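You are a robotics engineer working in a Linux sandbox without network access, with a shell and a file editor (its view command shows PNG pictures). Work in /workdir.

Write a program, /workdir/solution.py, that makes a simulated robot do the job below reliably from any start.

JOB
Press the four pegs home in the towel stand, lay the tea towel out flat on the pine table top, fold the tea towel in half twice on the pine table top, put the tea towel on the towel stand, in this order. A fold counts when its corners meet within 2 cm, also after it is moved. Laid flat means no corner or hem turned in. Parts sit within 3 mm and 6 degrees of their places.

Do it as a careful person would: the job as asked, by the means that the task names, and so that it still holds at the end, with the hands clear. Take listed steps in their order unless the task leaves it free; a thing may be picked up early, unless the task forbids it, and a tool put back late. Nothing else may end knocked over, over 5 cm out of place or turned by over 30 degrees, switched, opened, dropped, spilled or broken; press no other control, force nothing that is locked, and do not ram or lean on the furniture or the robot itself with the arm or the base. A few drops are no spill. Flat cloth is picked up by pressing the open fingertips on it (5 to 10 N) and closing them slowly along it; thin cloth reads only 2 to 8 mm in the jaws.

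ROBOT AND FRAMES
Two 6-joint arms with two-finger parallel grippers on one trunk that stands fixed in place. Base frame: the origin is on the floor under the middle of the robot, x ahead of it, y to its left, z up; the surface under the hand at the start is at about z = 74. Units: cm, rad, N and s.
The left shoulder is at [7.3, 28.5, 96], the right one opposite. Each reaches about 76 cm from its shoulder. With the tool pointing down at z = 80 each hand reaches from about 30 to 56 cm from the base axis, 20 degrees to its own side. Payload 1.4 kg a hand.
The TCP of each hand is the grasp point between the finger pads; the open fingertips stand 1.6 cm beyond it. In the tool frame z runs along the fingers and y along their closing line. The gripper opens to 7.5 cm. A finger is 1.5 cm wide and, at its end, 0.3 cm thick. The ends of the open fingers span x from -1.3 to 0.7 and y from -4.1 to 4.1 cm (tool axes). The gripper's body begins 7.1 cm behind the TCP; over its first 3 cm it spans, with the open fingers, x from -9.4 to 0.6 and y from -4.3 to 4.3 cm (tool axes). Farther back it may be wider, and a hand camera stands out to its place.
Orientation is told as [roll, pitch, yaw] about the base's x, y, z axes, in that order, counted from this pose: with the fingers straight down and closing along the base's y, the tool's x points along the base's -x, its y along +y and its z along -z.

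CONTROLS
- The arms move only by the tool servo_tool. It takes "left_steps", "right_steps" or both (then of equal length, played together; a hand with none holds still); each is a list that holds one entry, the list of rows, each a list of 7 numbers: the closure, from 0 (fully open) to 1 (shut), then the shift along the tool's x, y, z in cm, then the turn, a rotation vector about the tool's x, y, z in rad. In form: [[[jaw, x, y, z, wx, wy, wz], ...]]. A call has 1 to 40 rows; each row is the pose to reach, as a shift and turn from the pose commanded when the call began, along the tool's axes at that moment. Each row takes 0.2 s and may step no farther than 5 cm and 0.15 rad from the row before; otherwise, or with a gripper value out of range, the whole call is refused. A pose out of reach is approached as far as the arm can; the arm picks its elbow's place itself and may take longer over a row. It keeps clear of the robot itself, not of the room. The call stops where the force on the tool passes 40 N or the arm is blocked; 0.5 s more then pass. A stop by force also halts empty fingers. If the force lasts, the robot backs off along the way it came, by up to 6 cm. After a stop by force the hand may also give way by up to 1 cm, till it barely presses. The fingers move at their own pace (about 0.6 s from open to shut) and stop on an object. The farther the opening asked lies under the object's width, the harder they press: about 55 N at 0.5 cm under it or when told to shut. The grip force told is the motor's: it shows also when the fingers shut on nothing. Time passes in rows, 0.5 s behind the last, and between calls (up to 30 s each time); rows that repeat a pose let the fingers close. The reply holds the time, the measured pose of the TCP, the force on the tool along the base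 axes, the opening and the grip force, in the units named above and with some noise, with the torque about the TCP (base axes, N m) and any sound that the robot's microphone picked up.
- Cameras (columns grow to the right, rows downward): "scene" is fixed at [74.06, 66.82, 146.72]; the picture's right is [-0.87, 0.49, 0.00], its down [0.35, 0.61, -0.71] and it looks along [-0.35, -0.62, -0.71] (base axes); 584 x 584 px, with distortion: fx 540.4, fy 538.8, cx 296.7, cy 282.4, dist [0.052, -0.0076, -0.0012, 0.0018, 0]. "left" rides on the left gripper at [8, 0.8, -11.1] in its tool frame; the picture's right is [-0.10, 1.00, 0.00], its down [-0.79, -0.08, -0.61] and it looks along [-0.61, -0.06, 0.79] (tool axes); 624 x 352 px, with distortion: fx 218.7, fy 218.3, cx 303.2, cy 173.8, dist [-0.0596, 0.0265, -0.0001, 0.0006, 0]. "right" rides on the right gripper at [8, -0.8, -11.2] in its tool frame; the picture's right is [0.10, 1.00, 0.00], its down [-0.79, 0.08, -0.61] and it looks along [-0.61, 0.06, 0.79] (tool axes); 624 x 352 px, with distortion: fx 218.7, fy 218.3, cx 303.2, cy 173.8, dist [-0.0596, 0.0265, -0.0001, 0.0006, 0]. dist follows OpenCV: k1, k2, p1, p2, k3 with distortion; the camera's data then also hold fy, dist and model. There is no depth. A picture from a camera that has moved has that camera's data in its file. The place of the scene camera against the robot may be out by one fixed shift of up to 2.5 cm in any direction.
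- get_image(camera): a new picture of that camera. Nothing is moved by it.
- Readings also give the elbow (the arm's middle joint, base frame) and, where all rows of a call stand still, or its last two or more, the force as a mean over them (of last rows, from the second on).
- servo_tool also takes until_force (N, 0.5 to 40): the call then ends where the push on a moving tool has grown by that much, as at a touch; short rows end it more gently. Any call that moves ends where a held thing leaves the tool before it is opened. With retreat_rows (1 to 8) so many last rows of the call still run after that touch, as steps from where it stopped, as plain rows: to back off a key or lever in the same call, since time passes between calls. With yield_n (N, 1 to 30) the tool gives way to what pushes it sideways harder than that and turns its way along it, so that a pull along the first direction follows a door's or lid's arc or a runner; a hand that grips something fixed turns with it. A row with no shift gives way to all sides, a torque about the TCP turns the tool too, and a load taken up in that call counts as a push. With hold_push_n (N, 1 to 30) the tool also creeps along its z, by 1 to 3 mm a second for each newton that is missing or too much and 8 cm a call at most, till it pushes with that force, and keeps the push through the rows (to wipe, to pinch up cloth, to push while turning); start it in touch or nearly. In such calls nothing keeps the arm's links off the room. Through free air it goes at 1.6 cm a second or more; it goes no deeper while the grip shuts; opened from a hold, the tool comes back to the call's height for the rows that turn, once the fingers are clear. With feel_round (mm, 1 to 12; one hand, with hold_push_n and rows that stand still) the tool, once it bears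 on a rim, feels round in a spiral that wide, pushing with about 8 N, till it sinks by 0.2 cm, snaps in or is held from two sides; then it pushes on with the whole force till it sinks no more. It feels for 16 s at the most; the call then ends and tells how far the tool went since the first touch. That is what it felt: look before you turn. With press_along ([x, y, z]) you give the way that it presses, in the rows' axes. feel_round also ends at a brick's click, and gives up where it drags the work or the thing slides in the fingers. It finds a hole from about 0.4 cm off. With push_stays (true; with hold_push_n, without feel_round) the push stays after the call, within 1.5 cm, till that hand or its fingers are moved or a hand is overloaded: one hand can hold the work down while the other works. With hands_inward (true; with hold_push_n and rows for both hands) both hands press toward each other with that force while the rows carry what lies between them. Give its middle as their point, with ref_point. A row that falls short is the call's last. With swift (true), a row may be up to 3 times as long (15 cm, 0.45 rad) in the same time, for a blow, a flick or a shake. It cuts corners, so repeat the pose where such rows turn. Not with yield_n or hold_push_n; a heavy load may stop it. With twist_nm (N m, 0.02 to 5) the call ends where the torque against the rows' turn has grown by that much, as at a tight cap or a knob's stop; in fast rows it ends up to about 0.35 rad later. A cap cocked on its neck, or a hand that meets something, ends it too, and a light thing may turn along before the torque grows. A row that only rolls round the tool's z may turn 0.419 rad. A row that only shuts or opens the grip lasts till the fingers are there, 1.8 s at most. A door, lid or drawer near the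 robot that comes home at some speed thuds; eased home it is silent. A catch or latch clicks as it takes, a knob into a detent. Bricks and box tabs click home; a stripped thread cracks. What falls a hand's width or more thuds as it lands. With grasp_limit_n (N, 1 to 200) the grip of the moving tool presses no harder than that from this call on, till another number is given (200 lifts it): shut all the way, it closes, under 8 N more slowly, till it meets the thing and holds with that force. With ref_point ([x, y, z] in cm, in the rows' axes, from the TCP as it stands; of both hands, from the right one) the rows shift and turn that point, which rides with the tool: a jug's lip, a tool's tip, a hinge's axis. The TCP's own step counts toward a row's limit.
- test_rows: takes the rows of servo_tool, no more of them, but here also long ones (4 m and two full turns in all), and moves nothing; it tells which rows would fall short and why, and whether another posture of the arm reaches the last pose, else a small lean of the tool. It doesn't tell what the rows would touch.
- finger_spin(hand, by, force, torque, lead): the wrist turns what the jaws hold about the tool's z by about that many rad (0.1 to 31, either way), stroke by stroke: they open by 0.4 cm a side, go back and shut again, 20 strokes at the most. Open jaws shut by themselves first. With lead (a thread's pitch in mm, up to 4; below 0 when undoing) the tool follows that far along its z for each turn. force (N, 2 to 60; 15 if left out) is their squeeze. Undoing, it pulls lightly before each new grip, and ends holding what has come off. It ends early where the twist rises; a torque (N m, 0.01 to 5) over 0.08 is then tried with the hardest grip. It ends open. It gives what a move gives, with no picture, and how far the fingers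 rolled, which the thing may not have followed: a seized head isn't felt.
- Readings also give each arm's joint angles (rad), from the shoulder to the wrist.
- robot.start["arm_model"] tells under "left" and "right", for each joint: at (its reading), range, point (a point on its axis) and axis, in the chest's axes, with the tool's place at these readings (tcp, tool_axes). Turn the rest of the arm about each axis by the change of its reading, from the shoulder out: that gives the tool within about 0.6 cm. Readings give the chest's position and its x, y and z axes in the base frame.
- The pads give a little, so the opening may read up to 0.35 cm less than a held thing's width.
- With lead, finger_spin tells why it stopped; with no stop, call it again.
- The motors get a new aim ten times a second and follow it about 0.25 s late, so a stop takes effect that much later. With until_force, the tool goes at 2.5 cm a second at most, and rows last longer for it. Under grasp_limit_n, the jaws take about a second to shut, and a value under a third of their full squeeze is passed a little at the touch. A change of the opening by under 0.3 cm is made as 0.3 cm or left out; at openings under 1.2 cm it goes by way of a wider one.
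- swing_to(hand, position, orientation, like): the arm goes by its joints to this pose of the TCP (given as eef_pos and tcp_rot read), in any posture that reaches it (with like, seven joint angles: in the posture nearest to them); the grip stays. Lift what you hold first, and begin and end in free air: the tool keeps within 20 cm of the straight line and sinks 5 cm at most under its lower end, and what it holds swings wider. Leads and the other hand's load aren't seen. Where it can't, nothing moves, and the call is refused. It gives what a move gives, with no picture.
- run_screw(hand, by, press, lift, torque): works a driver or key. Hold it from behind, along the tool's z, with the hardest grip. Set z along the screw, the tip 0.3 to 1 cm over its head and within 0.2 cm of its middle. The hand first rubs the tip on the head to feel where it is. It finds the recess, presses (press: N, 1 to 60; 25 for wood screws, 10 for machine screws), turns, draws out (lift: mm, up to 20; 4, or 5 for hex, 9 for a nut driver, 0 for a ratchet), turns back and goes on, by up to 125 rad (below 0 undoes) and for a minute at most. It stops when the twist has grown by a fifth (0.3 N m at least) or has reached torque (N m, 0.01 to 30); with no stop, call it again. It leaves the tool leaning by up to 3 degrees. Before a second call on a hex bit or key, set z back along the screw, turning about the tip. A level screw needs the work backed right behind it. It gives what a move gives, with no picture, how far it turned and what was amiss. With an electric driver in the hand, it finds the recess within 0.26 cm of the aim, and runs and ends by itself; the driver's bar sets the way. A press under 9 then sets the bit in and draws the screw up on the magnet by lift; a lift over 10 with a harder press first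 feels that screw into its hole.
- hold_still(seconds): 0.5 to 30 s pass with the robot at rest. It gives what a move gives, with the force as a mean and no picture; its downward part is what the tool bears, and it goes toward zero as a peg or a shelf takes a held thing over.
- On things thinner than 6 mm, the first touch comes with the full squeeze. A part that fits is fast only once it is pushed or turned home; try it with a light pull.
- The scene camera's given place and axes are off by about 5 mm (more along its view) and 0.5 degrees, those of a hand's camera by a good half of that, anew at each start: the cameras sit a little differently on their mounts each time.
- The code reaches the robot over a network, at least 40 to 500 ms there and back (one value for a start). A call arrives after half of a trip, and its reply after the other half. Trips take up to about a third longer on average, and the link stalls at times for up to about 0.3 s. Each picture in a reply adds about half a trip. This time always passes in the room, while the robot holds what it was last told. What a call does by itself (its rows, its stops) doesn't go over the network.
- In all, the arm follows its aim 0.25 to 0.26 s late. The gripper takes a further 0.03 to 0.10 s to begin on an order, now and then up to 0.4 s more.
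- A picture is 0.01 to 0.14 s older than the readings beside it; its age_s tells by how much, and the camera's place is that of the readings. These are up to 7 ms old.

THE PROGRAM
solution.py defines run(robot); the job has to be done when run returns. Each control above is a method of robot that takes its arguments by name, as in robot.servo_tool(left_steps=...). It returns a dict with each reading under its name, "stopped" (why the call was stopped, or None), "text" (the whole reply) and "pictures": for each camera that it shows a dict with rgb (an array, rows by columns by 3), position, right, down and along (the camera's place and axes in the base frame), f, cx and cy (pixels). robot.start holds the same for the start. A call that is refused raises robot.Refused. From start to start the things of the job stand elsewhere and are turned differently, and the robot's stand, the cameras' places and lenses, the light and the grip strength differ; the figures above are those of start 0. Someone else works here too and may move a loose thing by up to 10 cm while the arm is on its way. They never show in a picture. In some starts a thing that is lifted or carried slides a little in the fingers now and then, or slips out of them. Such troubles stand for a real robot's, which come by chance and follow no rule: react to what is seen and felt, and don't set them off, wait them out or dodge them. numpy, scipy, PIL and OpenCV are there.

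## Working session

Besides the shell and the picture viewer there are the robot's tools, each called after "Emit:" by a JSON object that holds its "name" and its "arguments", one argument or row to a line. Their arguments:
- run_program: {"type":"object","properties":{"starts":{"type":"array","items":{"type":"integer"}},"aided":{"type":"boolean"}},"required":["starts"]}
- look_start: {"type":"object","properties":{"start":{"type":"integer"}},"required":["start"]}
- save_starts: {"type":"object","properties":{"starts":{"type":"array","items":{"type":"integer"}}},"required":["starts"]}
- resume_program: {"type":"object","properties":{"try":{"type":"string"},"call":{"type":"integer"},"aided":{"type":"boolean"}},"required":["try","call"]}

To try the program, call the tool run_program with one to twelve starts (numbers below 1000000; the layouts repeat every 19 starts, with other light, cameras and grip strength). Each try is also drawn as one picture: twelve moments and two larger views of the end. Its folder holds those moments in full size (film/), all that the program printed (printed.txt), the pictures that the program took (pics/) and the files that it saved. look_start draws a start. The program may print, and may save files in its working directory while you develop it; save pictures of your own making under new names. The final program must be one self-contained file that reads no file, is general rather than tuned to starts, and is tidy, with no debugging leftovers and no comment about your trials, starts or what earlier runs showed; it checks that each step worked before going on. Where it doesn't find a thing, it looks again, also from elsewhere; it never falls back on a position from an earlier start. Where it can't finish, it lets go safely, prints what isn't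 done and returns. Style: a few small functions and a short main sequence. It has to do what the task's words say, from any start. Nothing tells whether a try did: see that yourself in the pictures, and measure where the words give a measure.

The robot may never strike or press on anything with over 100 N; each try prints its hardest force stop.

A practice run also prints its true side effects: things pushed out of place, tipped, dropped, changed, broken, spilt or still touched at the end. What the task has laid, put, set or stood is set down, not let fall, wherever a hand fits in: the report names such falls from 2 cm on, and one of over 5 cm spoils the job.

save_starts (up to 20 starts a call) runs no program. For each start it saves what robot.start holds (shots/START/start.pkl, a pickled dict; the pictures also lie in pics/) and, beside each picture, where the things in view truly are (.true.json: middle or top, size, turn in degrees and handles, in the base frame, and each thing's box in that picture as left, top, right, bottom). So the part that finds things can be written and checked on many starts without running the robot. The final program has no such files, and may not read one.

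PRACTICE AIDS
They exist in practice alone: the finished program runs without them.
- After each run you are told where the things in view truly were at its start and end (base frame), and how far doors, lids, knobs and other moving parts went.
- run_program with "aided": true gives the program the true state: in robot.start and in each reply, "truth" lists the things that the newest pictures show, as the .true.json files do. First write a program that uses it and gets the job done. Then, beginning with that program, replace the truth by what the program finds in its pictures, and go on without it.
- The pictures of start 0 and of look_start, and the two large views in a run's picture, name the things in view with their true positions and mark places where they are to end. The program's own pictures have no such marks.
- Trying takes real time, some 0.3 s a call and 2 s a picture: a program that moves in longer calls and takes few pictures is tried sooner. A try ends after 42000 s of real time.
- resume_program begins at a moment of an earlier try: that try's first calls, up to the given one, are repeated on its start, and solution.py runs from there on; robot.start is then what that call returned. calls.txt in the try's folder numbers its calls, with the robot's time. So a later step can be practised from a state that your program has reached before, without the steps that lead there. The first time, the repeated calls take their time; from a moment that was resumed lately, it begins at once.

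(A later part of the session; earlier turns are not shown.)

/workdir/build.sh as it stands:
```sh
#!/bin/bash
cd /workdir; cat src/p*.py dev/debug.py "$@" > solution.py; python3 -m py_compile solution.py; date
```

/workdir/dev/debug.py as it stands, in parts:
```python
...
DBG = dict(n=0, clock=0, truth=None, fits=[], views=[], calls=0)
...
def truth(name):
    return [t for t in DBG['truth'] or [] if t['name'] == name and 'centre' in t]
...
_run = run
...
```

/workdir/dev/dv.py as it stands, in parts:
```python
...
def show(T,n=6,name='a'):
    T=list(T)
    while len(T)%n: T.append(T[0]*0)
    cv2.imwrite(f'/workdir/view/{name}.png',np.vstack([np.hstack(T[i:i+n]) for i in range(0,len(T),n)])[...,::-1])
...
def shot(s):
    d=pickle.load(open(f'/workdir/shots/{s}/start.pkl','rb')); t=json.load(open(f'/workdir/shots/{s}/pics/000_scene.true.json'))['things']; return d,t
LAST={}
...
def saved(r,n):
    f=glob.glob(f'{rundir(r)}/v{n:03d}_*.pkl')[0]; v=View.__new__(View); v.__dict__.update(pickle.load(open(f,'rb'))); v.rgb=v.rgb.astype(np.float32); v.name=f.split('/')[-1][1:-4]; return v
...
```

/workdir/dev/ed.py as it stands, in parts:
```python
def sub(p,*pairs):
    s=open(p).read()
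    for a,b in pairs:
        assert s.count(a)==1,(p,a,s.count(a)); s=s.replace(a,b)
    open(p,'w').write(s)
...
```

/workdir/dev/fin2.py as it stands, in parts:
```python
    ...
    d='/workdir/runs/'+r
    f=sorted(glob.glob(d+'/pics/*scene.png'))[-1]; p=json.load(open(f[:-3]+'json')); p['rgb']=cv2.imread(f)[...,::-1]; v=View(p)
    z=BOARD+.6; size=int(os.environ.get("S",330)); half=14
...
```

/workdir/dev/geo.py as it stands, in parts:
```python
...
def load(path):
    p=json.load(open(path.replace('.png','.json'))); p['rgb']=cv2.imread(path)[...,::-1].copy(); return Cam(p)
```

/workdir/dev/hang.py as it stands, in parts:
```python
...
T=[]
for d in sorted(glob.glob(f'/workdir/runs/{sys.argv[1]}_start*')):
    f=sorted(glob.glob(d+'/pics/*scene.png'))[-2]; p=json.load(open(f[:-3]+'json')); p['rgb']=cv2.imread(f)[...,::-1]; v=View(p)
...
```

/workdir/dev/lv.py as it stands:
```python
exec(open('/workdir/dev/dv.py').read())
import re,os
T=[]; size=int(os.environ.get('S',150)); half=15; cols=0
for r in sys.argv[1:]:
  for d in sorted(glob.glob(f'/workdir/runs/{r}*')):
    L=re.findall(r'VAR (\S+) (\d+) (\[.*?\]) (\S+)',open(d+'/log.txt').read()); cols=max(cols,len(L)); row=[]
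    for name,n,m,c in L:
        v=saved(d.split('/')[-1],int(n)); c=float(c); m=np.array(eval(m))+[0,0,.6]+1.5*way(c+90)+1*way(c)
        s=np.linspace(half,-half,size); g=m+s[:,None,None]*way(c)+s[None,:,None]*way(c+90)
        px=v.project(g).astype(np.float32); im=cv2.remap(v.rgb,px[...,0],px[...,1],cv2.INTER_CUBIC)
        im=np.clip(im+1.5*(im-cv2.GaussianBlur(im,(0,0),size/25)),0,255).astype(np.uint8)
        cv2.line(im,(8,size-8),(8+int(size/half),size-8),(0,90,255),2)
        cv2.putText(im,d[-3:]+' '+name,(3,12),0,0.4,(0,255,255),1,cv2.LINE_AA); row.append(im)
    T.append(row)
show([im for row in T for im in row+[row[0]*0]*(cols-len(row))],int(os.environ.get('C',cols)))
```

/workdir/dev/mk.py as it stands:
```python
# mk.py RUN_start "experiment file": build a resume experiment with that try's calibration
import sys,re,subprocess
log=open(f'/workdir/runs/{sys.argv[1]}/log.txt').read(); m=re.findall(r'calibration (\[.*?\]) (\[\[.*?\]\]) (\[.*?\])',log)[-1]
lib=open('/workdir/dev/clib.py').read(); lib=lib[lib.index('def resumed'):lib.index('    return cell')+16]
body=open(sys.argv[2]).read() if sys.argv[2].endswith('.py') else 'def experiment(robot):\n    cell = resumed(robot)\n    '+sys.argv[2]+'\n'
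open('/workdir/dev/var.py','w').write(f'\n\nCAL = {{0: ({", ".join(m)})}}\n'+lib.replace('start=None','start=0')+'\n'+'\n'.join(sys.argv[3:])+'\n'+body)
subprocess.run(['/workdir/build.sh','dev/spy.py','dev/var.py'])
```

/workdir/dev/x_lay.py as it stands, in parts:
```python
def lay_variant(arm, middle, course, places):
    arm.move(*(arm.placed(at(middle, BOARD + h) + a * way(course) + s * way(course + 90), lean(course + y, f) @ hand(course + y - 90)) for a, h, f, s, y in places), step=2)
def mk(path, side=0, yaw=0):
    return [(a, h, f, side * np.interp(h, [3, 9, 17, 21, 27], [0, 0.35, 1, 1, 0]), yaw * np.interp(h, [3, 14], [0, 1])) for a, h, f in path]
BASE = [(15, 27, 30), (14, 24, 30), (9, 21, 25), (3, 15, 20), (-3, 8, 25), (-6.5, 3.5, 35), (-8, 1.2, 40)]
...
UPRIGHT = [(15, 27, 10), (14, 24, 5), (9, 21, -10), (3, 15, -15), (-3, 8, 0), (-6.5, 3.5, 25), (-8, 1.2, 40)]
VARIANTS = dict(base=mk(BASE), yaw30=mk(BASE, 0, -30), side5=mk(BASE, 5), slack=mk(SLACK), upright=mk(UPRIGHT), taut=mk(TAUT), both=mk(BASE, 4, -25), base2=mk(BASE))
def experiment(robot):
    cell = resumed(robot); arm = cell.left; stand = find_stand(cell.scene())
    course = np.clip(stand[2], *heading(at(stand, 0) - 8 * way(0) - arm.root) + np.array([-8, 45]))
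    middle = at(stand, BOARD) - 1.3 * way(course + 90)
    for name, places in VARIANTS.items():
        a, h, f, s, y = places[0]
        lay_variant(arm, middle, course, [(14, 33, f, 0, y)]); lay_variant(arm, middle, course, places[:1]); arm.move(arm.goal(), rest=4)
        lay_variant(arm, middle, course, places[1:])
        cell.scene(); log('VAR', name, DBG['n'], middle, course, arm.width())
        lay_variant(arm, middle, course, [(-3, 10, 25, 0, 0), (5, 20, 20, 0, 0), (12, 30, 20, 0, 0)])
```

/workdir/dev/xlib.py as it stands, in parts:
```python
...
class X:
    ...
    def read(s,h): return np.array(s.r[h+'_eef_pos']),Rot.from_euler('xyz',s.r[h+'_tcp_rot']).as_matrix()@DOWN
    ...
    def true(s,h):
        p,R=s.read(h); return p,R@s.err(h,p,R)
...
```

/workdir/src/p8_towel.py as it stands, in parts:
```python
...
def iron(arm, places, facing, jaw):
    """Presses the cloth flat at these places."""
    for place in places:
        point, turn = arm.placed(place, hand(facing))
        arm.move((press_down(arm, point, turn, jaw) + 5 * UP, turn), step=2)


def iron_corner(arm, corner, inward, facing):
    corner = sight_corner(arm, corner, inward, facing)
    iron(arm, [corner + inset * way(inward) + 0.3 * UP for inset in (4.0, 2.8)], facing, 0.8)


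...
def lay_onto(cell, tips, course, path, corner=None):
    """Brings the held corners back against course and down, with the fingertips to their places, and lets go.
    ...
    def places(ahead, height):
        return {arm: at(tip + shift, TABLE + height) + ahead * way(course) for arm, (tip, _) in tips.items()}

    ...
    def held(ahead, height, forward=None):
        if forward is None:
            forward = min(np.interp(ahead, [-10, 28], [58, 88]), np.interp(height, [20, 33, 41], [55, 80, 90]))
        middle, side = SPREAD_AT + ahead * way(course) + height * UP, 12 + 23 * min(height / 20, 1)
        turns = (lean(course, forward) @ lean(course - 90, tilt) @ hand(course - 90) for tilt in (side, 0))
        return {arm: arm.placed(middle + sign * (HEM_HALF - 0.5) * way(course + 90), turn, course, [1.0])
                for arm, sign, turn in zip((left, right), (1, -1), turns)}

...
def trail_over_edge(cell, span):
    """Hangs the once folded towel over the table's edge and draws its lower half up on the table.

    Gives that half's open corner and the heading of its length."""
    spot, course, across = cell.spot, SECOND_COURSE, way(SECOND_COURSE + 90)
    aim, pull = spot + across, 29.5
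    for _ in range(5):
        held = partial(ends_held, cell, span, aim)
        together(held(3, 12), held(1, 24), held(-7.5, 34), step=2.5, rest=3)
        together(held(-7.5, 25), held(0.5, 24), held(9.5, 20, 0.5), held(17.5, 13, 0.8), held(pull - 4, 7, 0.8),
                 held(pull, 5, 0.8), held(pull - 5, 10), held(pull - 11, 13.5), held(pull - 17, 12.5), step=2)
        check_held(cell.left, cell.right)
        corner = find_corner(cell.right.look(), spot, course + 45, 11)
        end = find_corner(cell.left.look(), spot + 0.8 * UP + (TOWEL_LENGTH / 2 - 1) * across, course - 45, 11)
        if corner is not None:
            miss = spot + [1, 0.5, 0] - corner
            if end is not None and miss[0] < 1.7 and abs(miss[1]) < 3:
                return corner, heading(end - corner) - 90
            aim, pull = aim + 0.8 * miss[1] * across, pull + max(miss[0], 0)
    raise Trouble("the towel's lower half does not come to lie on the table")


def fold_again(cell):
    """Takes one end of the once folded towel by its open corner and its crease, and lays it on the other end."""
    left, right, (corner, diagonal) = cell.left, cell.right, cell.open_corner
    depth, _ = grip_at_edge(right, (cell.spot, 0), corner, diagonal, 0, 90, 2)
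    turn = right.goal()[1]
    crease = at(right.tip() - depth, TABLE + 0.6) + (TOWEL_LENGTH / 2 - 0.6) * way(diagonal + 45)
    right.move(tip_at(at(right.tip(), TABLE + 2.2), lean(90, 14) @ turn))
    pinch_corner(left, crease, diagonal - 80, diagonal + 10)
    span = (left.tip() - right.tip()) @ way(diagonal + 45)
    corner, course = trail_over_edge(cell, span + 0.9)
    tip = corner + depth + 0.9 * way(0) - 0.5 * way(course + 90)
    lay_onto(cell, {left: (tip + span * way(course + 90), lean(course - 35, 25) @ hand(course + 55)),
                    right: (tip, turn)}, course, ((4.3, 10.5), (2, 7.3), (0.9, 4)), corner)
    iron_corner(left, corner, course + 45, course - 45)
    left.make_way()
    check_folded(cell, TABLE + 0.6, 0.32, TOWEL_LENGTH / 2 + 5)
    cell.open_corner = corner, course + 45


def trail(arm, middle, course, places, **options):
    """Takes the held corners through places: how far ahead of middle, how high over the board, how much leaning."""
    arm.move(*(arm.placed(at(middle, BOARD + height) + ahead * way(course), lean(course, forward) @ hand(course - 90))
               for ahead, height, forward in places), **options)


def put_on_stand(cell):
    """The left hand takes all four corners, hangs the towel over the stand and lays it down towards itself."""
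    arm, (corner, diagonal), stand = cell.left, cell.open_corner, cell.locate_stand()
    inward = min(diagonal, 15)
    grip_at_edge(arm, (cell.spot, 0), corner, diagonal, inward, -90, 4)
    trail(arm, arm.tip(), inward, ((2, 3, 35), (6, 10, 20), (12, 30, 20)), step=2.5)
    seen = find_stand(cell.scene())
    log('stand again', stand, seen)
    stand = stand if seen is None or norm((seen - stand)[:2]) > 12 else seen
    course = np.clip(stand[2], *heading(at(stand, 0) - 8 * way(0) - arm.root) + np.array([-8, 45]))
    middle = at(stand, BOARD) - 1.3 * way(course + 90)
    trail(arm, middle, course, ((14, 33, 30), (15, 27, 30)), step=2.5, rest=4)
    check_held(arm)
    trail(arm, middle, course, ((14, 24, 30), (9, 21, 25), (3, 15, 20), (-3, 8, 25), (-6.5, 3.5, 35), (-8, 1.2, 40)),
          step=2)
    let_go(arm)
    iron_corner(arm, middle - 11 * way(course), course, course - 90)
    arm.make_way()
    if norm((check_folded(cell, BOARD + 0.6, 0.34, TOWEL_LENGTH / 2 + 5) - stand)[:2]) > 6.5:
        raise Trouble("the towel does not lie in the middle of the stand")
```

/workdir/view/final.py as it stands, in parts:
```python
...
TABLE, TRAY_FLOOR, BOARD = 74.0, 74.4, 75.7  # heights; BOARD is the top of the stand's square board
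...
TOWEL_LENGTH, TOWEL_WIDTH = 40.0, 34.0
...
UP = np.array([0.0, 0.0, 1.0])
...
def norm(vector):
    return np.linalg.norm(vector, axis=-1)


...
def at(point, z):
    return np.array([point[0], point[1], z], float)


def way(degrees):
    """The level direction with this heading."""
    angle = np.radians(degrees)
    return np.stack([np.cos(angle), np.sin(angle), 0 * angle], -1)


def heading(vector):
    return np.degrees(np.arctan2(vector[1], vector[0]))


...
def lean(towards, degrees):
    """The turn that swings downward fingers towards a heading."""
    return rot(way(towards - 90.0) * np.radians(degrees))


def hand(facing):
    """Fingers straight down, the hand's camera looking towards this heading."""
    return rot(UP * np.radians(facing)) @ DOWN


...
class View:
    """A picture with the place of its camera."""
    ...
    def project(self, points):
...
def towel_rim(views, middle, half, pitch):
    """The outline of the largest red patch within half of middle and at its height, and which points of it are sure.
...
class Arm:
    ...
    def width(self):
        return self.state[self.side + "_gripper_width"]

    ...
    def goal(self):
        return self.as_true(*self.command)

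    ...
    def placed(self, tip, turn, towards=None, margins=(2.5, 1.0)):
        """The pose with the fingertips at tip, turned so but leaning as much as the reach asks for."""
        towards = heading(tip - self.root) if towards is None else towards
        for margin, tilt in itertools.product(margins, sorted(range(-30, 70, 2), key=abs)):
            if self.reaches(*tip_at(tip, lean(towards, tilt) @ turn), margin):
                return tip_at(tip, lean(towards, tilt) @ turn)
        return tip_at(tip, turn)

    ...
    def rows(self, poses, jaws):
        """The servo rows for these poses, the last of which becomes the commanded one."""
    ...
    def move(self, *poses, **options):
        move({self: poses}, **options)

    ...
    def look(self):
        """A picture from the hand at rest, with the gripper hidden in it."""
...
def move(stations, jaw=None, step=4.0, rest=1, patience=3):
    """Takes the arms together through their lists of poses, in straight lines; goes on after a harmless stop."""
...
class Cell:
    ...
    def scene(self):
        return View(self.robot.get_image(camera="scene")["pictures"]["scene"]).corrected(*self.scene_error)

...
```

Emit:
{"name": "resume_program", "arguments": {
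  "try": "126_start216",
  "call": 612,
  "aided": true
}}

```text
start 216: the program ran to its end; ended at 835 s after 12 calls; force stops 0; side effects: tea towel is still touched; picture: runs/128_start216/film.png
truly, at the start (base frame, cm): towel stand middle [48.9, 41.0, 74.8], turned -74.0 degrees; pine peg middle [37.4, -23.5, 77.4], turned -94.0 degrees; pine peg middle [37.1, -28.7, 77.4], turned -94.0 degrees; pine peg middle [36.8, -33.9, 77.4], turned -94.0 degrees; pine peg middle [36.5, -39.1, 77.4], turned -94.0 degrees; tea towel middle [58.4, -30.1, 75.2], its own corners [[44.1, -16.2, 74.1], [46.0, -40.5, 74.1], [71.2, -42.8, 74.1], [70.9, -19.5, 74.1]], 48% lying open; pine table top top [69.5, 40.0, 74.0], turned -90.0 degrees; towel stand top [48.9, 41.0, 75.7], turned -74.0 degrees; peg tray middle [37.0, -31.3, 74.6], turned -94.0 degrees
truly, at the end (base frame, cm): towel stand middle [48.4, 40.7, 74.8], turned -74.0 degrees; pine peg middle [63.5, 32.3, 77.5], turned -16.0 degrees; pine peg middle [56.9, 55.8, 77.5], turned 13.0 degrees; pine peg middle [33.3, 49.1, 77.5], turned 28.0 degrees; pine peg middle [40.0, 25.6, 77.5], turned 3.0 degrees; tea towel middle [61.6, 44.5, 96.7], its own corners [[59.7, 43.7, 108.9], [59.7, 42.9, 108.4], [59.5, 43.5, 108.8], [59.8, 43.5, 108.6]], 10% lying open; pine table top top [69.5, 40.0, 74.0], turned -90.0 degrees; towel stand top [48.4, 40.7, 75.7], turned -74.0 degrees; peg tray middle [36.9, -31.3, 74.6], turned -94.0 degrees
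<run_path>.Trouble: a move was cut short (left hand out of reach, approached as far as the arm can: row 1 (row 1: the arm can't take that pose from th
real s 99
```

```bash
cd /workdir; cut -c1-330 runs/128_start216/log.txt | grep -v "^  File\|^    " | head -20; python3 - <<'E'
exec(open('/workdir/dev/dv.py').read())
v=saved('126_start216',156); print(v.name, getattr(v,'q',None))
d,_=shot(0); print(d['arm_model']['left']['range'])
E
```

```text
 826.0 c7 p2 VAR base 2 [49.06, 40.14, 75.7] 16.09 0.41
 832.2 c9 p2   !! left hand out of reach, approached as far as the arm can row 3 (row 3: the arm can't take that pose from this posture; short by 0.4 cm and 0.052 rad)
 833.2 c10 p2   !! left hand out of reach, approached as far as the arm can row 1 (row 1: the arm can't take that pose from this posture; short by 0.7 cm and 0.07 rad)
 834.0 c11 p2   !! left hand out of reach, approached as far as the arm can row 1 (row 1: the arm can't take that pose from this posture; short by 0.6 cm and 0.07 rad)
 834.8 c12 p2   !! left hand out of reach, approached as far as the arm can row 1 (row 1: the arm can't take that pose from this posture; short by 0.7 cm and 0.07 rad)
 834.8 c12 p2 Traceback (most recent call last):
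<run_path>.Trouble: a move was cut short (left hand out of reach, approached as far as the arm can: row 1 (row 1: the arm can't take that pose from this posture; short by 0.7 cm and 0.07 rad))

156_left [-0.016, 0.403, 0.0, 2.602, -0.536, 1.744, -1.384]
[[-2.58309, 3.01942], [-1.53589, 2.05949], [0.0, 0.0], [0.03491, 3.05433], [-1.53589, 1.53589], [0.03491, 3.10669], [-2.05949, 2.05949]]
```

```bash
cd /workdir; python3 - <<'E'
s=open('dev/x_lay.py').read()
s=s.replace("yaw30=mk(BASE, 0, -30)","yaw18=mk(BASE, 0, -18)").replace("both=mk(BASE, 4, -25)","both=mk(BASE, 7, -15)")
s=s.replace("""        lay_variant(arm, middle, course, [(14, 33, f, 0, y)]); lay_variant(arm, middle, course, places[:1]); arm.move(arm.goal(), rest=4)
        lay_variant(arm, middle, course, places[1:])
        cell.scene(); log('VAR', name, DBG['n'], middle, course, arm.width())
""","""        try:
            lay_variant(arm, middle, course, [(14, 33, f, 0, y)]); lay_variant(arm, middle, course, places[:1]); arm.move(arm.goal(), rest=4)
            lay_variant(arm, middle, course, places[1:])
        except Trouble as t:
            log('skipped', name); continue
        cell.scene(); log('VAR', name, DBG['n'], middle, course, arm.width())
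""")
open('dev/x_lay.py','w').write(s)
E
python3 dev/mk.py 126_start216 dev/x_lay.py
```

```text
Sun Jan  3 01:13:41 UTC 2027
```

Emit:
{"name": "resume_program", "arguments": {
  "try": "126_start216",
  "call": 612,
  "aided": true
}}

```text
start 216: the program ran to its end; ended at 931 s after 50 calls; force stops 0; side effects: tea towel is still touched; picture: runs/129_start216/film.png
truly, at the start (base frame, cm): towel stand middle [48.9, 41.0, 74.8], turned -74.0 degrees; pine peg middle [37.4, -23.5, 77.4], turned -94.0 degrees; pine peg middle [37.1, -28.7, 77.4], turned -94.0 degrees; pine peg middle [36.8, -33.9, 77.4], turned -94.0 degrees; pine peg middle [36.5, -39.1, 77.4], turned -94.0 degrees; tea towel middle [58.4, -30.1, 75.2], its own corners [[44.1, -16.2, 74.1], [46.0, -40.5, 74.1], [71.2, -42.8, 74.1], [70.9, -19.5, 74.1]], 48% lying open; pine table top top [69.5, 40.0, 74.0], turned -90.0 degrees; towel stand top [48.9, 41.0, 75.7], turned -74.0 degrees; peg tray middle [37.0, -31.3, 74.6], turned -94.0 degrees
truly, at the end (base frame, cm): towel stand middle [48.4, 40.7, 74.8], turned -74.0 degrees; pine peg middle [63.5, 32.3, 77.5], turned -16.0 degrees; pine peg middle [56.9, 55.8, 77.5], turned 13.0 degrees; pine peg middle [33.3, 49.1, 77.5], turned 28.0 degrees; tea towel middle [60.7, 44.2, 95.8], its own corners [[58.7, 42.8, 107.8], [58.9, 42.0, 107.3], [58.6, 42.5, 107.7], [58.8, 42.6, 107.5]], 11% lying open; pine table top top [69.5, 40.0, 74.0], turned -90.0 degrees; towel stand top [48.4, 40.7, 75.7], turned -74.0 degrees; peg tray middle [36.9, -31.3, 74.6], turned -94.0 degrees
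real s 433
```

```bash
cd /workdir; grep -c '!!' runs/129*/log.txt; grep skipped runs/129*/log.txt; S=220 C=4 python3 dev/lv.py 129
```

```text
0
```

View /workdir/view/a.png

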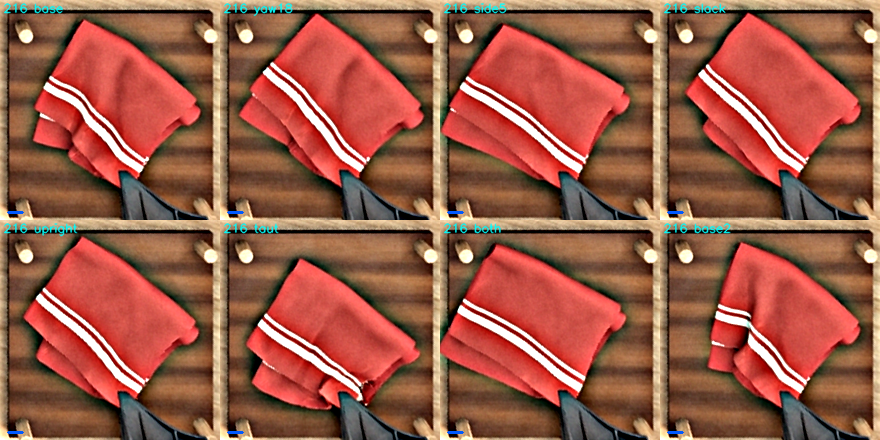

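```bash
cd /workdir; cat > dev/ee.py <<'E'
# ee.py RUN idx... : creased-end close-ups (8 cm half width, 2 cm grid), course up
exec(open('/workdir/dev/dv.py').read())
import os
size=int(os.environ.get('S',130)); half=5; rows=[]
D=[d for d in sorted(glob.glob(f'/workdir/runs/{sys.argv[1]}_start*')) if len(glob.glob(d+'/pics/*scene.png'))>=20]
for idx in map(int,sys.argv[2:]):
  for d in D:
    f=sorted(glob.glob(d+'/pics/*scene.png'))[idx]; p=json.load(open(f[:-3]+'json')); p['rgb']=cv2.imread(f)[...,::-1]; v=View(p)
    for z,m in ((TABLE+.6,[40,0]),(BOARD+.6,[52,32])):
        if (idx==-1)==(z>BOARD): rim,sure=towel_rim([v],np.array([*m,z]),24,0.2)
    a=-14 if idx!=-1 else heading(np.linalg.svd(rim-rim.mean(0))[2][0]*0+way(0))-40
    e=rim[(rim@way(a+135)).argmax()]; c=e-2.2*way(a+135)
    s=np.linspace(half,-half,size); g=c+s[:,None,None]*way(a)+s[None,:,None]*way(a+90)
    px=v.project(g).astype(np.float32); im=cv2.remap(v.rgb,px[...,0],px[...,1],cv2.INTER_CUBIC)
    im=np.clip(im+1.5*(im-cv2.GaussianBlur(im,(0,0),size/12)),0,255).astype(np.uint8)
    cv2.line(im,(4,size-4),(4+int(size/half),size-4),(0,90,255),2)
    cv2.putText(im,d[-3:],(3,12),0,0.4,(0,90,255),1,cv2.LINE_AA); rows.append(im)
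show(rows,len(D))
E
python3 - <<'E'
import glob
for d in sorted(glob.glob('/workdir/runs/126_start*')): print(d[-3:],len(glob.glob(d+'/pics/*scene.png')),[f[-13:-10] for f in sorted(glob.glob(d+'/pics/*scene.png'))[-7:]])
E
S=100 python3 dev/ee.py 127 -4 -1
```

```text
216 65 ['623', '642', '648', '657', '658', '671', '672']
217 65 ['671', '691', '697', '706', '707', '720', '721']
218 69 ['644', '660', '666', '675', '676', '689', '690']
219 67 ['645', '663', '669', '678', '679', '692', '693']
220 7 ['000', '002', '021', '023', '042', '044', '063']
221 61 ['601', '616', '622', '631', '632', '645', '646']
222 74 ['804', '821', '827', '836', '837', '850', '851']
223 73 ['704', '721', '727', '736', '737', '750', '751']
224 71 ['667', '684', '690', '699', '700', '713', '714']
225 14 ['131', '132', '139', '161', '162', '185', '186']
226 69 ['625', '641', '647', '656', '657', '670', '671']
227 61 ['603', '619', '625', '634', '635', '648', '649']
```

View /workdir/view/a.png

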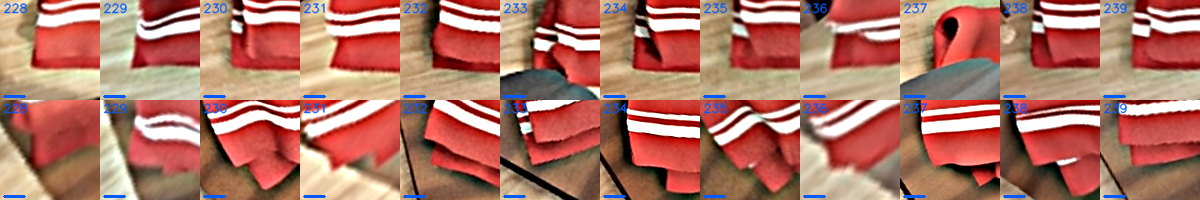

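```bash
cd /workdir; python3 - <<'E'
exec(open('dev/ed.py').read())
p='src/p8_towel.py'
sub(p,
("held(pull, 5, 0.8), held(pull - 5, 10), held(pull - 11, 13.5), held(pull - 17, 12.5), step=2)",
 "held(pull, 5, 0.8), held(pull - 5, 10), held(pull - 11, 13.5, SKEW / 2), held(pull - 17, 12.5, SKEW), step=2)"),
("lay_onto(cell, {left: (tip + span * way(course + 90), lean","lay_onto(cell, {left: (tip + span * way(course + 90) - SKEW * way(course), lean"),
("""    iron_corner(left, corner, course + 45, course - 45)
""","""    iron_corner(left, corner, course + 45, course - 45)
    log('E', look_end(left, corner + 19.5 * way(course + 90), course))
    if IRON2:
        crease = corner + (TOWEL_WIDTH / 2 - 2.5) * way(course) + 0.6 * UP
        iron(left, [crease + d * way(course + 90) for d in (11, 16.5)], course - 90 + 45, 0.8)
        log('E', look_end(left, corner + 19.5 * way(course + 90), course))
"""),
('''    """Takes the held corners through places: how far ahead of middle, how high over the board, how much leaning."""
    arm.move(*(arm.placed(at(middle, BOARD + height) + ahead * way(course), lean(course, forward) @ hand(course - 90))
               for ahead, height, forward in places), **options)
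''','''    """Takes the held corners through places: how far ahead and left of middle, how high, how much leaning."""
    arm.move(*(arm.placed(at(middle, BOARD + height) + ahead * way(course) + aside * way(course + 90),
                          lean(course - 2 * aside, forward) @ hand(course - 2 * aside - 90))
               for ahead, aside, height, forward in places), **options)
'''),
("((2, 3, 35), (6, 10, 20), (12, 30, 20))","((2, 0, 3, 35), (6, 0, 10, 20), (12, 0, 30, 20))"),
("((14, 33, 30), (15, 27, 30))","((14, 0, 33, 30), (15, 0, 27, 30))"),
("""    trail(arm, middle, course, ((14, 24, 30), (9, 21, 25), (3, 15, 20), (-3, 8, 25), (-6.5, 3.5, 35), (-8, 1.2, 40)),
          step=2)
""","""    trail(arm, middle, course, ((14, 2.5, 24, 30), (9, 5, 21, 25), (3, 4.2, 15, 20), (-3, 1.5, 8, 25),
                                (-6.5, 0, 3.5, 35), (-8, 0, 1.2, 40)), step=2)
"""),
("middle = at(stand, BOARD) - 1.3 * way(course + 90)","middle = at(stand, BOARD) - 2.3 * way(course + 90)"),
("""    iron_corner(arm, middle - 11 * way(course), course, course - 90)
""","""    iron_corner(arm, middle - 11 * way(course), course, course - 90)
    log('E', look_end(arm, middle - 11 * way(course) + 19 * way(course + 55), course - 35))
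"""))
import json
L={}
for s in range(19):
    t=json.load(open(f'shots/{s}/pics/000_scene.true.json'))['things']; L[s]=[x for x in t if x['name']=='towel stand'][0]['centre'][:2]
open('dev/x_e.py','w').write(f'''

LAYOUTS = {L}
SKEW, IRON2 = 0, 0
def look_end(arm, guess, course):
    tip = at(guess, guess[2] + 8) + 4.5 * way(course - 60) + way(course - 45)
    arm.move(arm.placed(tip, lean(course - 60, -10) @ hand(course - 60), margins=[1.0]), jaw=0.5); arm.look()
    return DBG['n'], guess.round(2).tolist(), round(float(course), 1)
def experiment(robot):
    global SKEW, IRON2
    c = np.array(truth('towel stand')[0]['centre'][:2]); k = min(LAYOUTS, key=lambda s: norm(c - LAYOUTS[s]))
    SKEW, IRON2 = 2.0 * (k % 2), k // 2 % 2
    log('VARIANT', k, SKEW, IRON2); _run(robot)
''')
E
./build.sh dev/spy.py dev/x_e.py; python3 -c "print([ (s,s%19) for s in range(247,259)])"
```

```text
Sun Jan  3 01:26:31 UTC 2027
[(247, 0), (248, 1), (249, 2), (250, 3), (251, 4), (252, 5), (253, 6), (254, 7), (255, 8), (256, 9), (257, 10), (258, 11)]
```

Emit:
{"name": "run_program", "arguments": {
  "starts": [247,248,249,250,251,252,253,254,255,256,257,258],
  "aided": true
}}

```text
start 247: the program ran to its end; ended at 1000 s after 660 calls; force stops 0; side effects: none; picture: runs/130_start247/film.png
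truly, at the start (base frame, cm): towel stand middle [47.8, 27.0, 74.8], turned -93.0 degrees; pine peg middle [35.9, -19.9, 77.4], turned -88.0 degrees; pine peg middle [36.2, -25.0, 77.4], turned -88.0 degrees; pine peg middle [36.4, -30.2, 77.4], turned -88.0 degrees; pine peg middle [36.6, -35.4, 77.4], turned -88.0 degrees; tea towel middle [58.4, -30.1, 75.2], its own corners [[44.1, -16.2, 74.1], [46.0, -40.5, 74.1], [71.2, -42.8, 74.1], [70.9, -19.5, 74.1]], 48% lying open; pine table top top [69.5, 40.0, 74.0], turned -90.0 degrees; towel stand top [47.8, 27.0, 75.7], turned -93.0 degrees; peg tray middle [36.3, -27.6, 74.6], turned -88.0 degrees
truly, at the end (base frame, cm): towel stand middle [47.7, 27.1, 74.8], turned -93.0 degrees; pine peg middle [36.3, 40.0, 77.5], turned -3.0 degrees; pine peg middle [60.6, 38.5, 77.5], turned -6.0 degrees; pine peg middle [59.1, 14.2, 77.5], turned -22.0 degrees; pine peg middle [34.8, 15.7, 77.5], turned -19.0 degrees; tea towel middle [49.5, 27.3, 76.5], its own corners [[37.6, 25.0, 76.3], [38.0, 24.8, 75.8], [37.0, 25.4, 75.9], [37.4, 25.1, 76.1]], 27% lying open; pine table top top [69.5, 40.0, 74.0], turned -90.0 degrees; towel stand top [47.7, 27.1, 75.7], turned -93.0 degrees; peg tray middle [36.3, -27.6, 74.6], turned -88.0 degrees
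real s 2155

start 248: the program ran to its end; ended at 930 s after 645 calls; force stops 0; side effects: none; picture: runs/130_start248/film.png
truly, at the start (base frame, cm): towel stand middle [51.6, 34.0, 74.8], turned -111.0 degrees; pine peg middle [37.6, -23.8, 77.4], turned -94.0 degrees; pine peg middle [37.2, -29.0, 77.4], turned -94.0 degrees; pine peg middle [36.9, -34.2, 77.4], turned -94.0 degrees; pine peg middle [36.5, -39.4, 77.4], turned -94.0 degrees; tea towel middle [58.4, -30.1, 75.2], its own corners [[44.1, -16.2, 74.1], [46.0, -40.5, 74.1], [71.2, -42.8, 74.1], [70.9, -19.5, 74.1]], 48% lying open; pine table top top [69.5, 40.0, 74.0], turned -90.0 degrees; towel stand top [51.6, 34.0, 75.7], turned -111.0 degrees; peg tray middle [37.1, -31.6, 74.6], turned -94.0 degrees
truly, at the end (base frame, cm): towel stand middle [51.4, 34.0, 74.8], turned -111.0 degrees; pine peg middle [44.3, 49.7, 77.5], turned 11.0 degrees; pine peg middle [67.2, 41.0, 77.5], turned -6.0 degrees; pine peg middle [35.6, 26.9, 77.5], turned -8.0 degrees; pine peg middle [58.5, 18.2, 77.5], turned -4.0 degrees; tea towel middle [53.5, 35.0, 76.2], its own corners [[40.6, 32.3, 76.2], [42.2, 32.5, 75.8], [41.8, 32.6, 76.0], [40.8, 32.8, 76.1]], 27% lying open; pine table top top [69.5, 40.0, 74.0], turned -90.0 degrees; towel stand top [51.4, 34.0, 75.7], turned -111.0 degrees; peg tray middle [37.1, -31.6, 74.6], turned -94.0 degrees
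real s 2073

start 249: the program ran to its end; ended at 1669 s after 1257 calls; force stops 0; side effects: none; picture: runs/130_start249/film.png
truly, at the start (base frame, cm): towel stand middle [49.7, 41.4, 74.8], turned -82.0 degrees; pine peg middle [37.3, -19.6, 77.4], turned -95.0 degrees; pine peg middle [36.9, -24.8, 77.4], turned -95.0 degrees; pine peg middle [36.5, -30.0, 77.4], turned -95.0 degrees; pine peg middle [36.0, -35.2, 77.4], turned -95.0 degrees; tea towel middle [58.4, -30.1, 75.2], its own corners [[44.1, -16.2, 74.1], [46.0, -40.5, 74.1], [71.2, -42.8, 74.1], [70.9, -19.5, 74.1]], 48% lying open; pine table top top [69.5, 40.0, 74.0], turned -90.0 degrees; towel stand top [49.7, 41.4, 75.7], turned -82.0 degrees; peg tray middle [36.7, -27.4, 74.6], turned -95.0 degrees
truly, at the end (base frame, cm): towel stand middle [49.7, 41.4, 74.8], turned -82.0 degrees; pine peg middle [35.9, 51.9, 77.5], turned 7.0 degrees; pine peg middle [60.1, 55.1, 77.5], turned 5.0 degrees; pine peg middle [63.4, 31.0, 77.5], turned -11.0 degrees; pine peg middle [39.2, 27.7, 77.5], turned -5.0 degrees; tea towel middle [54.7, -10.4, 74.4], its own corners [[37.6, -2.4, 74.3], [44.3, -33.7, 74.5], [78.4, -16.4, 74.1], [63.5, 12.4, 74.1]], 88% lying open; pine table top top [69.5, 40.0, 74.0], turned -90.0 degrees; towel stand top [49.7, 41.4, 75.7], turned -82.0 degrees; peg tray middle [36.6, -27.4, 74.6], turned -94.0 degrees
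Beginning the fold again: the towel's lower half does not come to lie straight.
Stopped because the towel does not come to lie flat. Not done: fold it in half; fold it in half again; put it on the stand.
real s 4242

start 250: the program ran to its end; ended at 1076 s after 669 calls; force stops 0; side effects: none; picture: runs/130_start250/film.png
truly, at the start (base frame, cm): towel stand middle [51.1, 34.1, 74.8], turned -65.0 degrees; pine peg middle [35.9, -23.4, 77.4], turned -89.0 degrees; pine peg middle [36.0, -28.6, 77.4], turned -89.0 degrees; pine peg middle [36.1, -33.8, 77.4], turned -89.0 degrees; pine peg middle [36.2, -39.0, 77.4], turned -89.0 degrees; tea towel middle [58.4, -30.1, 75.2], its own corners [[44.1, -16.2, 74.1], [46.0, -40.5, 74.1], [71.2, -42.8, 74.1], [70.9, -19.5, 74.1]], 48% lying open; pine table top top [69.5, 40.0, 74.0], turned -90.0 degrees; towel stand top [51.1, 34.1, 75.7], turned -65.0 degrees; peg tray middle [36.0, -31.2, 74.6], turned -89.0 degrees
truly, at the end (base frame, cm): towel stand middle [51.0, 34.1, 74.8], turned -65.0 degrees; pine peg middle [67.2, 28.2, 77.5], turned -21.0 degrees; pine peg middle [57.0, 50.3, 77.5], turned 8.0 degrees; pine peg middle [34.8, 40.0, 77.5], turned 22.0 degrees; pine peg middle [45.1, 17.9, 77.5], turned -6.0 degrees; tea towel middle [52.0, 35.4, 76.5], its own corners [[42.2, 27.5, 76.2], [43.0, 27.8, 75.8], [42.6, 28.2, 75.9], [42.1, 28.0, 75.9]], 26% lying open; pine table top top [69.5, 40.0, 74.0], turned -90.0 degrees; towel stand top [51.0, 34.1, 75.7], turned -65.0 degrees; peg tray middle [36.0, -31.2, 74.6], turned -89.0 degrees
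real s 2276

start 251: the program ran to its end; ended at 887 s after 643 calls; force stops 0; side effects: none; picture: runs/130_start251/film.png
truly, at the start (base frame, cm): towel stand middle [52.1, 24.2, 74.8], turned -116.0 degrees; pine peg middle [36.4, -20.9, 77.4], turned -86.0 degrees; pine peg middle [36.8, -26.1, 77.4], turned -86.0 degrees; pine peg middle [37.2, -31.3, 77.4], turned -86.0 degrees; pine peg middle [37.5, -36.5, 77.4], turned -86.0 degrees; tea towel middle [58.4, -30.1, 75.2], its own corners [[44.1, -16.2, 74.1], [46.0, -40.5, 74.1], [71.2, -42.8, 74.1], [70.9, -19.5, 74.1]], 48% lying open; pine table top top [69.5, 40.0, 74.0], turned -90.0 degrees; towel stand top [52.1, 24.2, 75.7], turned -116.0 degrees; peg tray middle [37.0, -28.7, 74.6], turned -86.0 degrees
truly, at the end (base frame, cm): towel stand middle [51.7, 24.1, 74.8], turned -116.0 degrees; pine peg middle [35.3, 18.6, 77.5], turned -41.0 degrees; pine peg middle [46.2, 40.5, 77.5], turned 4.0 degrees; pine peg middle [68.1, 29.6, 77.5], turned 0.0 degrees; pine peg middle [57.2, 7.8, 77.5], turned -14.0 degrees; tea towel middle [53.4, 25.3, 76.4], its own corners [[41.3, 24.3, 76.4], [40.7, 24.3, 75.8], [40.9, 25.3, 75.9], [41.9, 24.6, 76.1]], 28% lying open; pine table top top [69.5, 40.0, 74.0], turned -90.0 degrees; towel stand top [51.7, 24.1, 75.7], turned -116.0 degrees; peg tray middle [37.0, -28.7, 74.6], turned -86.0 degrees
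Stopped because the towel does not lie in the middle of the stand. Not done: put it on the stand.
real s 1994

start 252: the program ran to its end; ended at 418 s after 333 calls; force stops 0; side effects: none; picture: runs/130_start252/film.png
truly, at the start (base frame, cm): towel stand middle [49.5, 34.2, 74.8], turned -69.0 degrees; pine peg middle [38.3, -23.5, 77.4], turned -93.0 degrees; pine peg middle [38.0, -28.7, 77.4], turned -93.0 degrees; pine peg middle [37.7, -33.9, 77.4], turned -93.0 degrees; pine peg middle [37.4, -39.1, 77.4], turned -93.0 degrees; tea towel middle [58.4, -30.1, 75.2], its own corners [[44.1, -16.2, 74.1], [46.0, -40.5, 74.1], [71.2, -42.8, 74.1], [70.9, -19.5, 74.1]], 48% lying open; pine table top top [69.5, 40.0, 74.0], turned -90.0 degrees; towel stand top [49.5, 34.2, 75.7], turned -69.0 degrees; peg tray middle [37.8, -31.3, 74.6], turned -93.0 degrees
truly, at the end (base frame, cm): towel stand middle [49.4, 34.2, 74.8], turned -69.0 degrees; pine peg middle [56.4, 50.0, 77.5], turned 2.0 degrees; pine peg middle [33.6, 41.2, 77.5], turned 5.0 degrees; pine peg middle [74.4, 29.9, 74.9], turned 130.0 degrees; pine peg middle [65.1, 27.2, 77.5], turned 9.0 degrees; tea towel middle [58.4, -30.1, 75.2], its own corners [[44.1, -16.2, 74.1], [46.0, -40.5, 74.1], [71.2, -42.8, 74.1], [70.9, -19.5, 74.1]], 48% lying open; pine table top top [69.5, 40.0, 74.0], turned -90.0 degrees; towel stand top [49.4, 34.2, 75.7], turned -69.0 degrees; peg tray middle [37.8, -31.3, 74.6], turned -93.0 degrees
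Trying a peg again: the peg is not in the fingers.
Trying a peg again: the peg is not in the fingers.
Trying a peg again: the peg is not in the fingers.
Trying a peg again: the peg is not in the fingers.
Trying a peg again: the peg is not in the fingers.
Stopped because a peg could not be brought into its hole. Not done: press the four pegs home; lay the towel out flat; fold it in half; fold it in half again; put it on the stand.
real s 411

start 253: the program ran to its end; ended at 1001 s after 660 calls; force stops 0; side effects: none; picture: runs/130_start253/film.png
truly, at the start (base frame, cm): towel stand middle [50.0, 33.9, 74.8], turned -97.0 degrees; pine peg middle [35.8, -19.5, 77.4], turned -89.0 degrees; pine peg middle [35.9, -24.7, 77.4], turned -89.0 degrees; pine peg middle [36.0, -29.9, 77.4], turned -89.0 degrees; pine peg middle [36.0, -35.1, 77.4], turned -89.0 degrees; tea towel middle [58.4, -30.1, 75.2], its own corners [[44.1, -16.2, 74.1], [46.0, -40.5, 74.1], [71.2, -42.8, 74.1], [70.9, -19.5, 74.1]], 48% lying open; pine table top top [69.5, 40.0, 74.0], turned -90.0 degrees; towel stand top [50.0, 33.9, 75.7], turned -97.0 degrees; peg tray middle [35.9, -27.3, 74.6], turned -89.0 degrees
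truly, at the end (base frame, cm): towel stand middle [49.9, 33.9, 74.8], turned -97.0 degrees; pine peg middle [39.2, 47.4, 77.5], turned 4.0 degrees; pine peg middle [63.4, 44.6, 77.5], turned -2.0 degrees; pine peg middle [60.6, 20.3, 77.5], turned -21.0 degrees; pine peg middle [36.4, 23.2, 77.5], turned -3.0 degrees; tea towel middle [50.0, 33.9, 76.3], its own corners [[38.6, 30.4, 76.6], [40.1, 31.2, 75.8], [38.3, 31.2, 76.0], [38.7, 31.4, 76.5]], 26% lying open; pine table top top [69.5, 40.0, 74.0], turned -90.0 degrees; towel stand top [49.9, 33.9, 75.7], turned -97.0 degrees; peg tray middle [35.9, -27.3, 74.6], turned -89.0 degrees
real s 2193

start 254: the program ran to its end; ended at 963 s after 658 calls; force stops 0; side effects: none; picture: runs/130_start254/film.png
truly, at the start (base frame, cm): towel stand middle [48.9, 41.0, 74.8], turned -74.0 degrees; pine peg middle [37.4, -23.5, 77.4], turned -94.0 degrees; pine peg middle [37.1, -28.7, 77.4], turned -94.0 degrees; pine peg middle [36.8, -33.9, 77.4], turned -94.0 degrees; pine peg middle [36.5, -39.1, 77.4], turned -94.0 degrees; tea towel middle [58.4, -30.1, 75.2], its own corners [[44.1, -16.2, 74.1], [46.0, -40.5, 74.1], [71.2, -42.8, 74.1], [70.9, -19.5, 74.1]], 48% lying open; pine table top top [69.5, 40.0, 74.0], turned -90.0 degrees; towel stand top [48.9, 41.0, 75.7], turned -74.0 degrees; peg tray middle [37.0, -31.3, 74.6], turned -94.0 degrees
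truly, at the end (base frame, cm): towel stand middle [48.9, 41.0, 74.8], turned -74.0 degrees; pine peg middle [57.3, 56.1, 77.5], turned 6.0 degrees; pine peg middle [33.8, 49.4, 77.5], turned 20.0 degrees; pine peg middle [64.0, 32.6, 77.5], turned -1.0 degrees; pine peg middle [40.5, 25.9, 77.5], turned 1.0 degrees; tea towel middle [49.9, 42.1, 76.4], its own corners [[39.2, 35.3, 76.2], [39.7, 36.1, 75.8], [39.5, 35.9, 76.0], [39.0, 35.7, 76.1]], 26% lying open; pine table top top [69.5, 40.0, 74.0], turned -90.0 degrees; towel stand top [48.9, 41.0, 75.7], turned -74.0 degrees; peg tray middle [36.9, -31.3, 74.6], turned -94.0 degrees
real s 2118

start 255: the program ran to its end; ended at 807 s after 630 calls; force stops 0; side effects: none; picture: runs/130_start255/film.png
truly, at the start (base frame, cm): towel stand middle [50.2, 30.3, 74.8], turned -72.0 degrees; pine peg middle [37.4, -20.1, 77.4], turned -91.0 degrees; pine peg middle [37.3, -25.3, 77.4], turned -91.0 degrees; pine peg middle [37.3, -30.5, 77.4], turned -91.0 degrees; pine peg middle [37.2, -35.7, 77.4], turned -91.0 degrees; tea towel middle [58.4, -30.1, 75.2], its own corners [[44.1, -16.2, 74.1], [46.0, -40.5, 74.1], [71.2, -42.8, 74.1], [70.9, -19.5, 74.1]], 48% lying open; pine table top top [69.5, 40.0, 74.0], turned -90.0 degrees; towel stand top [50.2, 30.3, 75.7], turned -72.0 degrees; peg tray middle [37.3, -27.9, 74.6], turned -91.0 degrees
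truly, at the end (base frame, cm): towel stand middle [50.1, 30.2, 74.8], turned -72.0 degrees; pine peg middle [65.5, 22.4, 77.5], turned -29.0 degrees; pine peg middle [34.7, 38.1, 77.5], turned 2.0 degrees; pine peg middle [58.0, 45.6, 77.5], turned 4.0 degrees; pine peg middle [42.2, 14.9, 77.5], turned -13.0 degrees; tea towel middle [49.6, 31.1, 76.5], its own corners [[41.5, 22.3, 76.3], [40.6, 22.8, 76.0], [40.5, 23.1, 76.1], [41.3, 22.8, 76.3]], 27% lying open; pine table top top [69.5, 40.0, 74.0], turned -90.0 degrees; towel stand top [50.1, 30.2, 75.7], turned -72.0 degrees; peg tray middle [37.3, -27.9, 74.6], turned -91.0 degrees
real s 1876

start 256: the program ran to its end; ended at 826 s after 635 calls; force stops 0; side effects: none; picture: runs/130_start256/film.png
truly, at the start (base frame, cm): towel stand middle [50.0, 35.6, 74.8], turned -95.0 degrees; pine peg middle [37.8, -24.1, 77.4], turned -89.0 degrees; pine peg middle [37.9, -29.3, 77.4], turned -89.0 degrees; pine peg middle [38.0, -34.5, 77.4], turned -89.0 degrees; pine peg middle [38.1, -39.7, 77.4], turned -89.0 degrees; tea towel middle [58.4, -30.1, 75.2], its own corners [[44.1, -16.2, 74.1], [46.0, -40.5, 74.1], [71.2, -42.8, 74.1], [70.9, -19.5, 74.1]], 48% lying open; pine table top top [69.5, 40.0, 74.0], turned -90.0 degrees; towel stand top [50.0, 35.6, 75.7], turned -95.0 degrees; peg tray middle [37.9, -31.9, 74.6], turned -89.0 degrees
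truly, at the end (base frame, cm): towel stand middle [49.6, 35.5, 74.8], turned -94.0 degrees; pine peg middle [38.4, 48.6, 77.5], turned 13.0 degrees; pine peg middle [62.8, 46.7, 77.5], turned 7.0 degrees; pine peg middle [60.8, 22.4, 77.5], turned -4.0 degrees; pine peg middle [36.4, 24.3, 77.5], turned 3.0 degrees; tea towel middle [50.6, 36.8, 76.2], its own corners [[38.6, 32.8, 76.3], [39.5, 32.8, 75.8], [38.8, 33.0, 75.9], [38.5, 33.0, 76.1]], 28% lying open; pine table top top [69.5, 40.0, 74.0], turned -90.0 degrees; towel stand top [49.6, 35.5, 75.7], turned -94.0 degrees; peg tray middle [37.9, -31.9, 74.6], turned -89.0 degrees
real s 1901

start 257: the program ran to its end; ended at 986 s after 627 calls; force stops 0; side effects: none; picture: runs/130_start257/film.png
truly, at the start (base frame, cm): towel stand middle [51.4, 29.5, 74.8], turned -75.0 degrees; pine peg middle [36.8, -19.6, 77.4], turned -87.0 degrees; pine peg middle [37.1, -24.8, 77.4], turned -87.0 degrees; pine peg middle [37.3, -30.0, 77.4], turned -87.0 degrees; pine peg middle [37.6, -35.2, 77.4], turned -87.0 degrees; tea towel middle [58.4, -30.1, 75.2], its own corners [[44.1, -16.2, 74.1], [46.0, -40.5, 74.1], [71.2, -42.8, 74.1], [70.9, -19.5, 74.1]], 48% lying open; pine table top top [69.5, 40.0, 74.0], turned -90.0 degrees; towel stand top [51.4, 29.5, 75.7], turned -75.0 degrees; peg tray middle [37.2, -27.4, 74.6], turned -87.0 degrees
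truly, at the end (base frame, cm): towel stand middle [51.1, 29.4, 74.8], turned -75.0 degrees; pine peg middle [66.0, 20.7, 77.5], turned -32.0 degrees; pine peg middle [59.8, 44.3, 77.5], turned -2.0 degrees; pine peg middle [36.1, 38.2, 77.5], turned 9.0 degrees; pine peg middle [42.5, 14.4, 77.5], turned -17.0 degrees; tea towel middle [51.9, 30.6, 76.1], its own corners [[41.7, 23.8, 76.1], [41.3, 26.0, 75.8], [40.8, 24.6, 75.8], [40.8, 24.6, 76.0]], 28% lying open; pine table top top [69.5, 40.0, 74.0], turned -90.0 degrees; towel stand top [51.1, 29.4, 75.7], turned -75.0 degrees; peg tray middle [37.2, -27.4, 74.6], turned -87.0 degrees
real s 2146

start 258: the program ran to its end; ended at 1271 s after 793 calls; force stops 0; side effects: none; picture: runs/130_start258/film.png
truly, at the start (base frame, cm): towel stand middle [51.5, 37.4, 74.8], turned -100.0 degrees; pine peg middle [36.8, -21.0, 77.4], turned -94.0 degrees; pine peg middle [36.4, -26.2, 77.4], turned -94.0 degrees; pine peg middle [36.1, -31.4, 77.4], turned -94.0 degrees; pine peg middle [35.8, -36.5, 77.4], turned -94.0 degrees; tea towel middle [58.4, -30.1, 75.2], its own corners [[44.1, -16.2, 74.1], [46.0, -40.5, 74.1], [71.2, -42.8, 74.1], [70.9, -19.5, 74.1]], 48% lying open; pine table top top [69.5, 40.0, 74.0], turned -90.0 degrees; towel stand top [51.5, 37.4, 75.7], turned -100.0 degrees; peg tray middle [36.3, -28.8, 74.6], turned -94.0 degrees
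truly, at the end (base frame, cm): towel stand middle [51.5, 37.4, 74.8], turned -100.0 degrees; pine peg middle [61.3, 23.2, 77.5], turned -32.0 degrees; pine peg middle [65.7, 47.2, 77.5], turned -2.0 degrees; pine peg middle [41.7, 51.6, 77.5], turned 16.0 degrees; pine peg middle [37.2, 27.6, 77.5], turned 1.0 degrees; tea towel middle [52.7, 38.2, 76.3], its own corners [[40.8, 34.4, 76.3], [41.6, 33.4, 75.8], [41.5, 33.9, 76.0], [40.9, 34.9, 76.3]], 26% lying open; pine table top top [69.5, 40.0, 74.0], turned -90.0 degrees; towel stand top [51.5, 37.4, 75.7], turned -100.0 degrees; peg tray middle [36.3, -28.8, 74.6], turned -94.0 degrees
real s 2842
```

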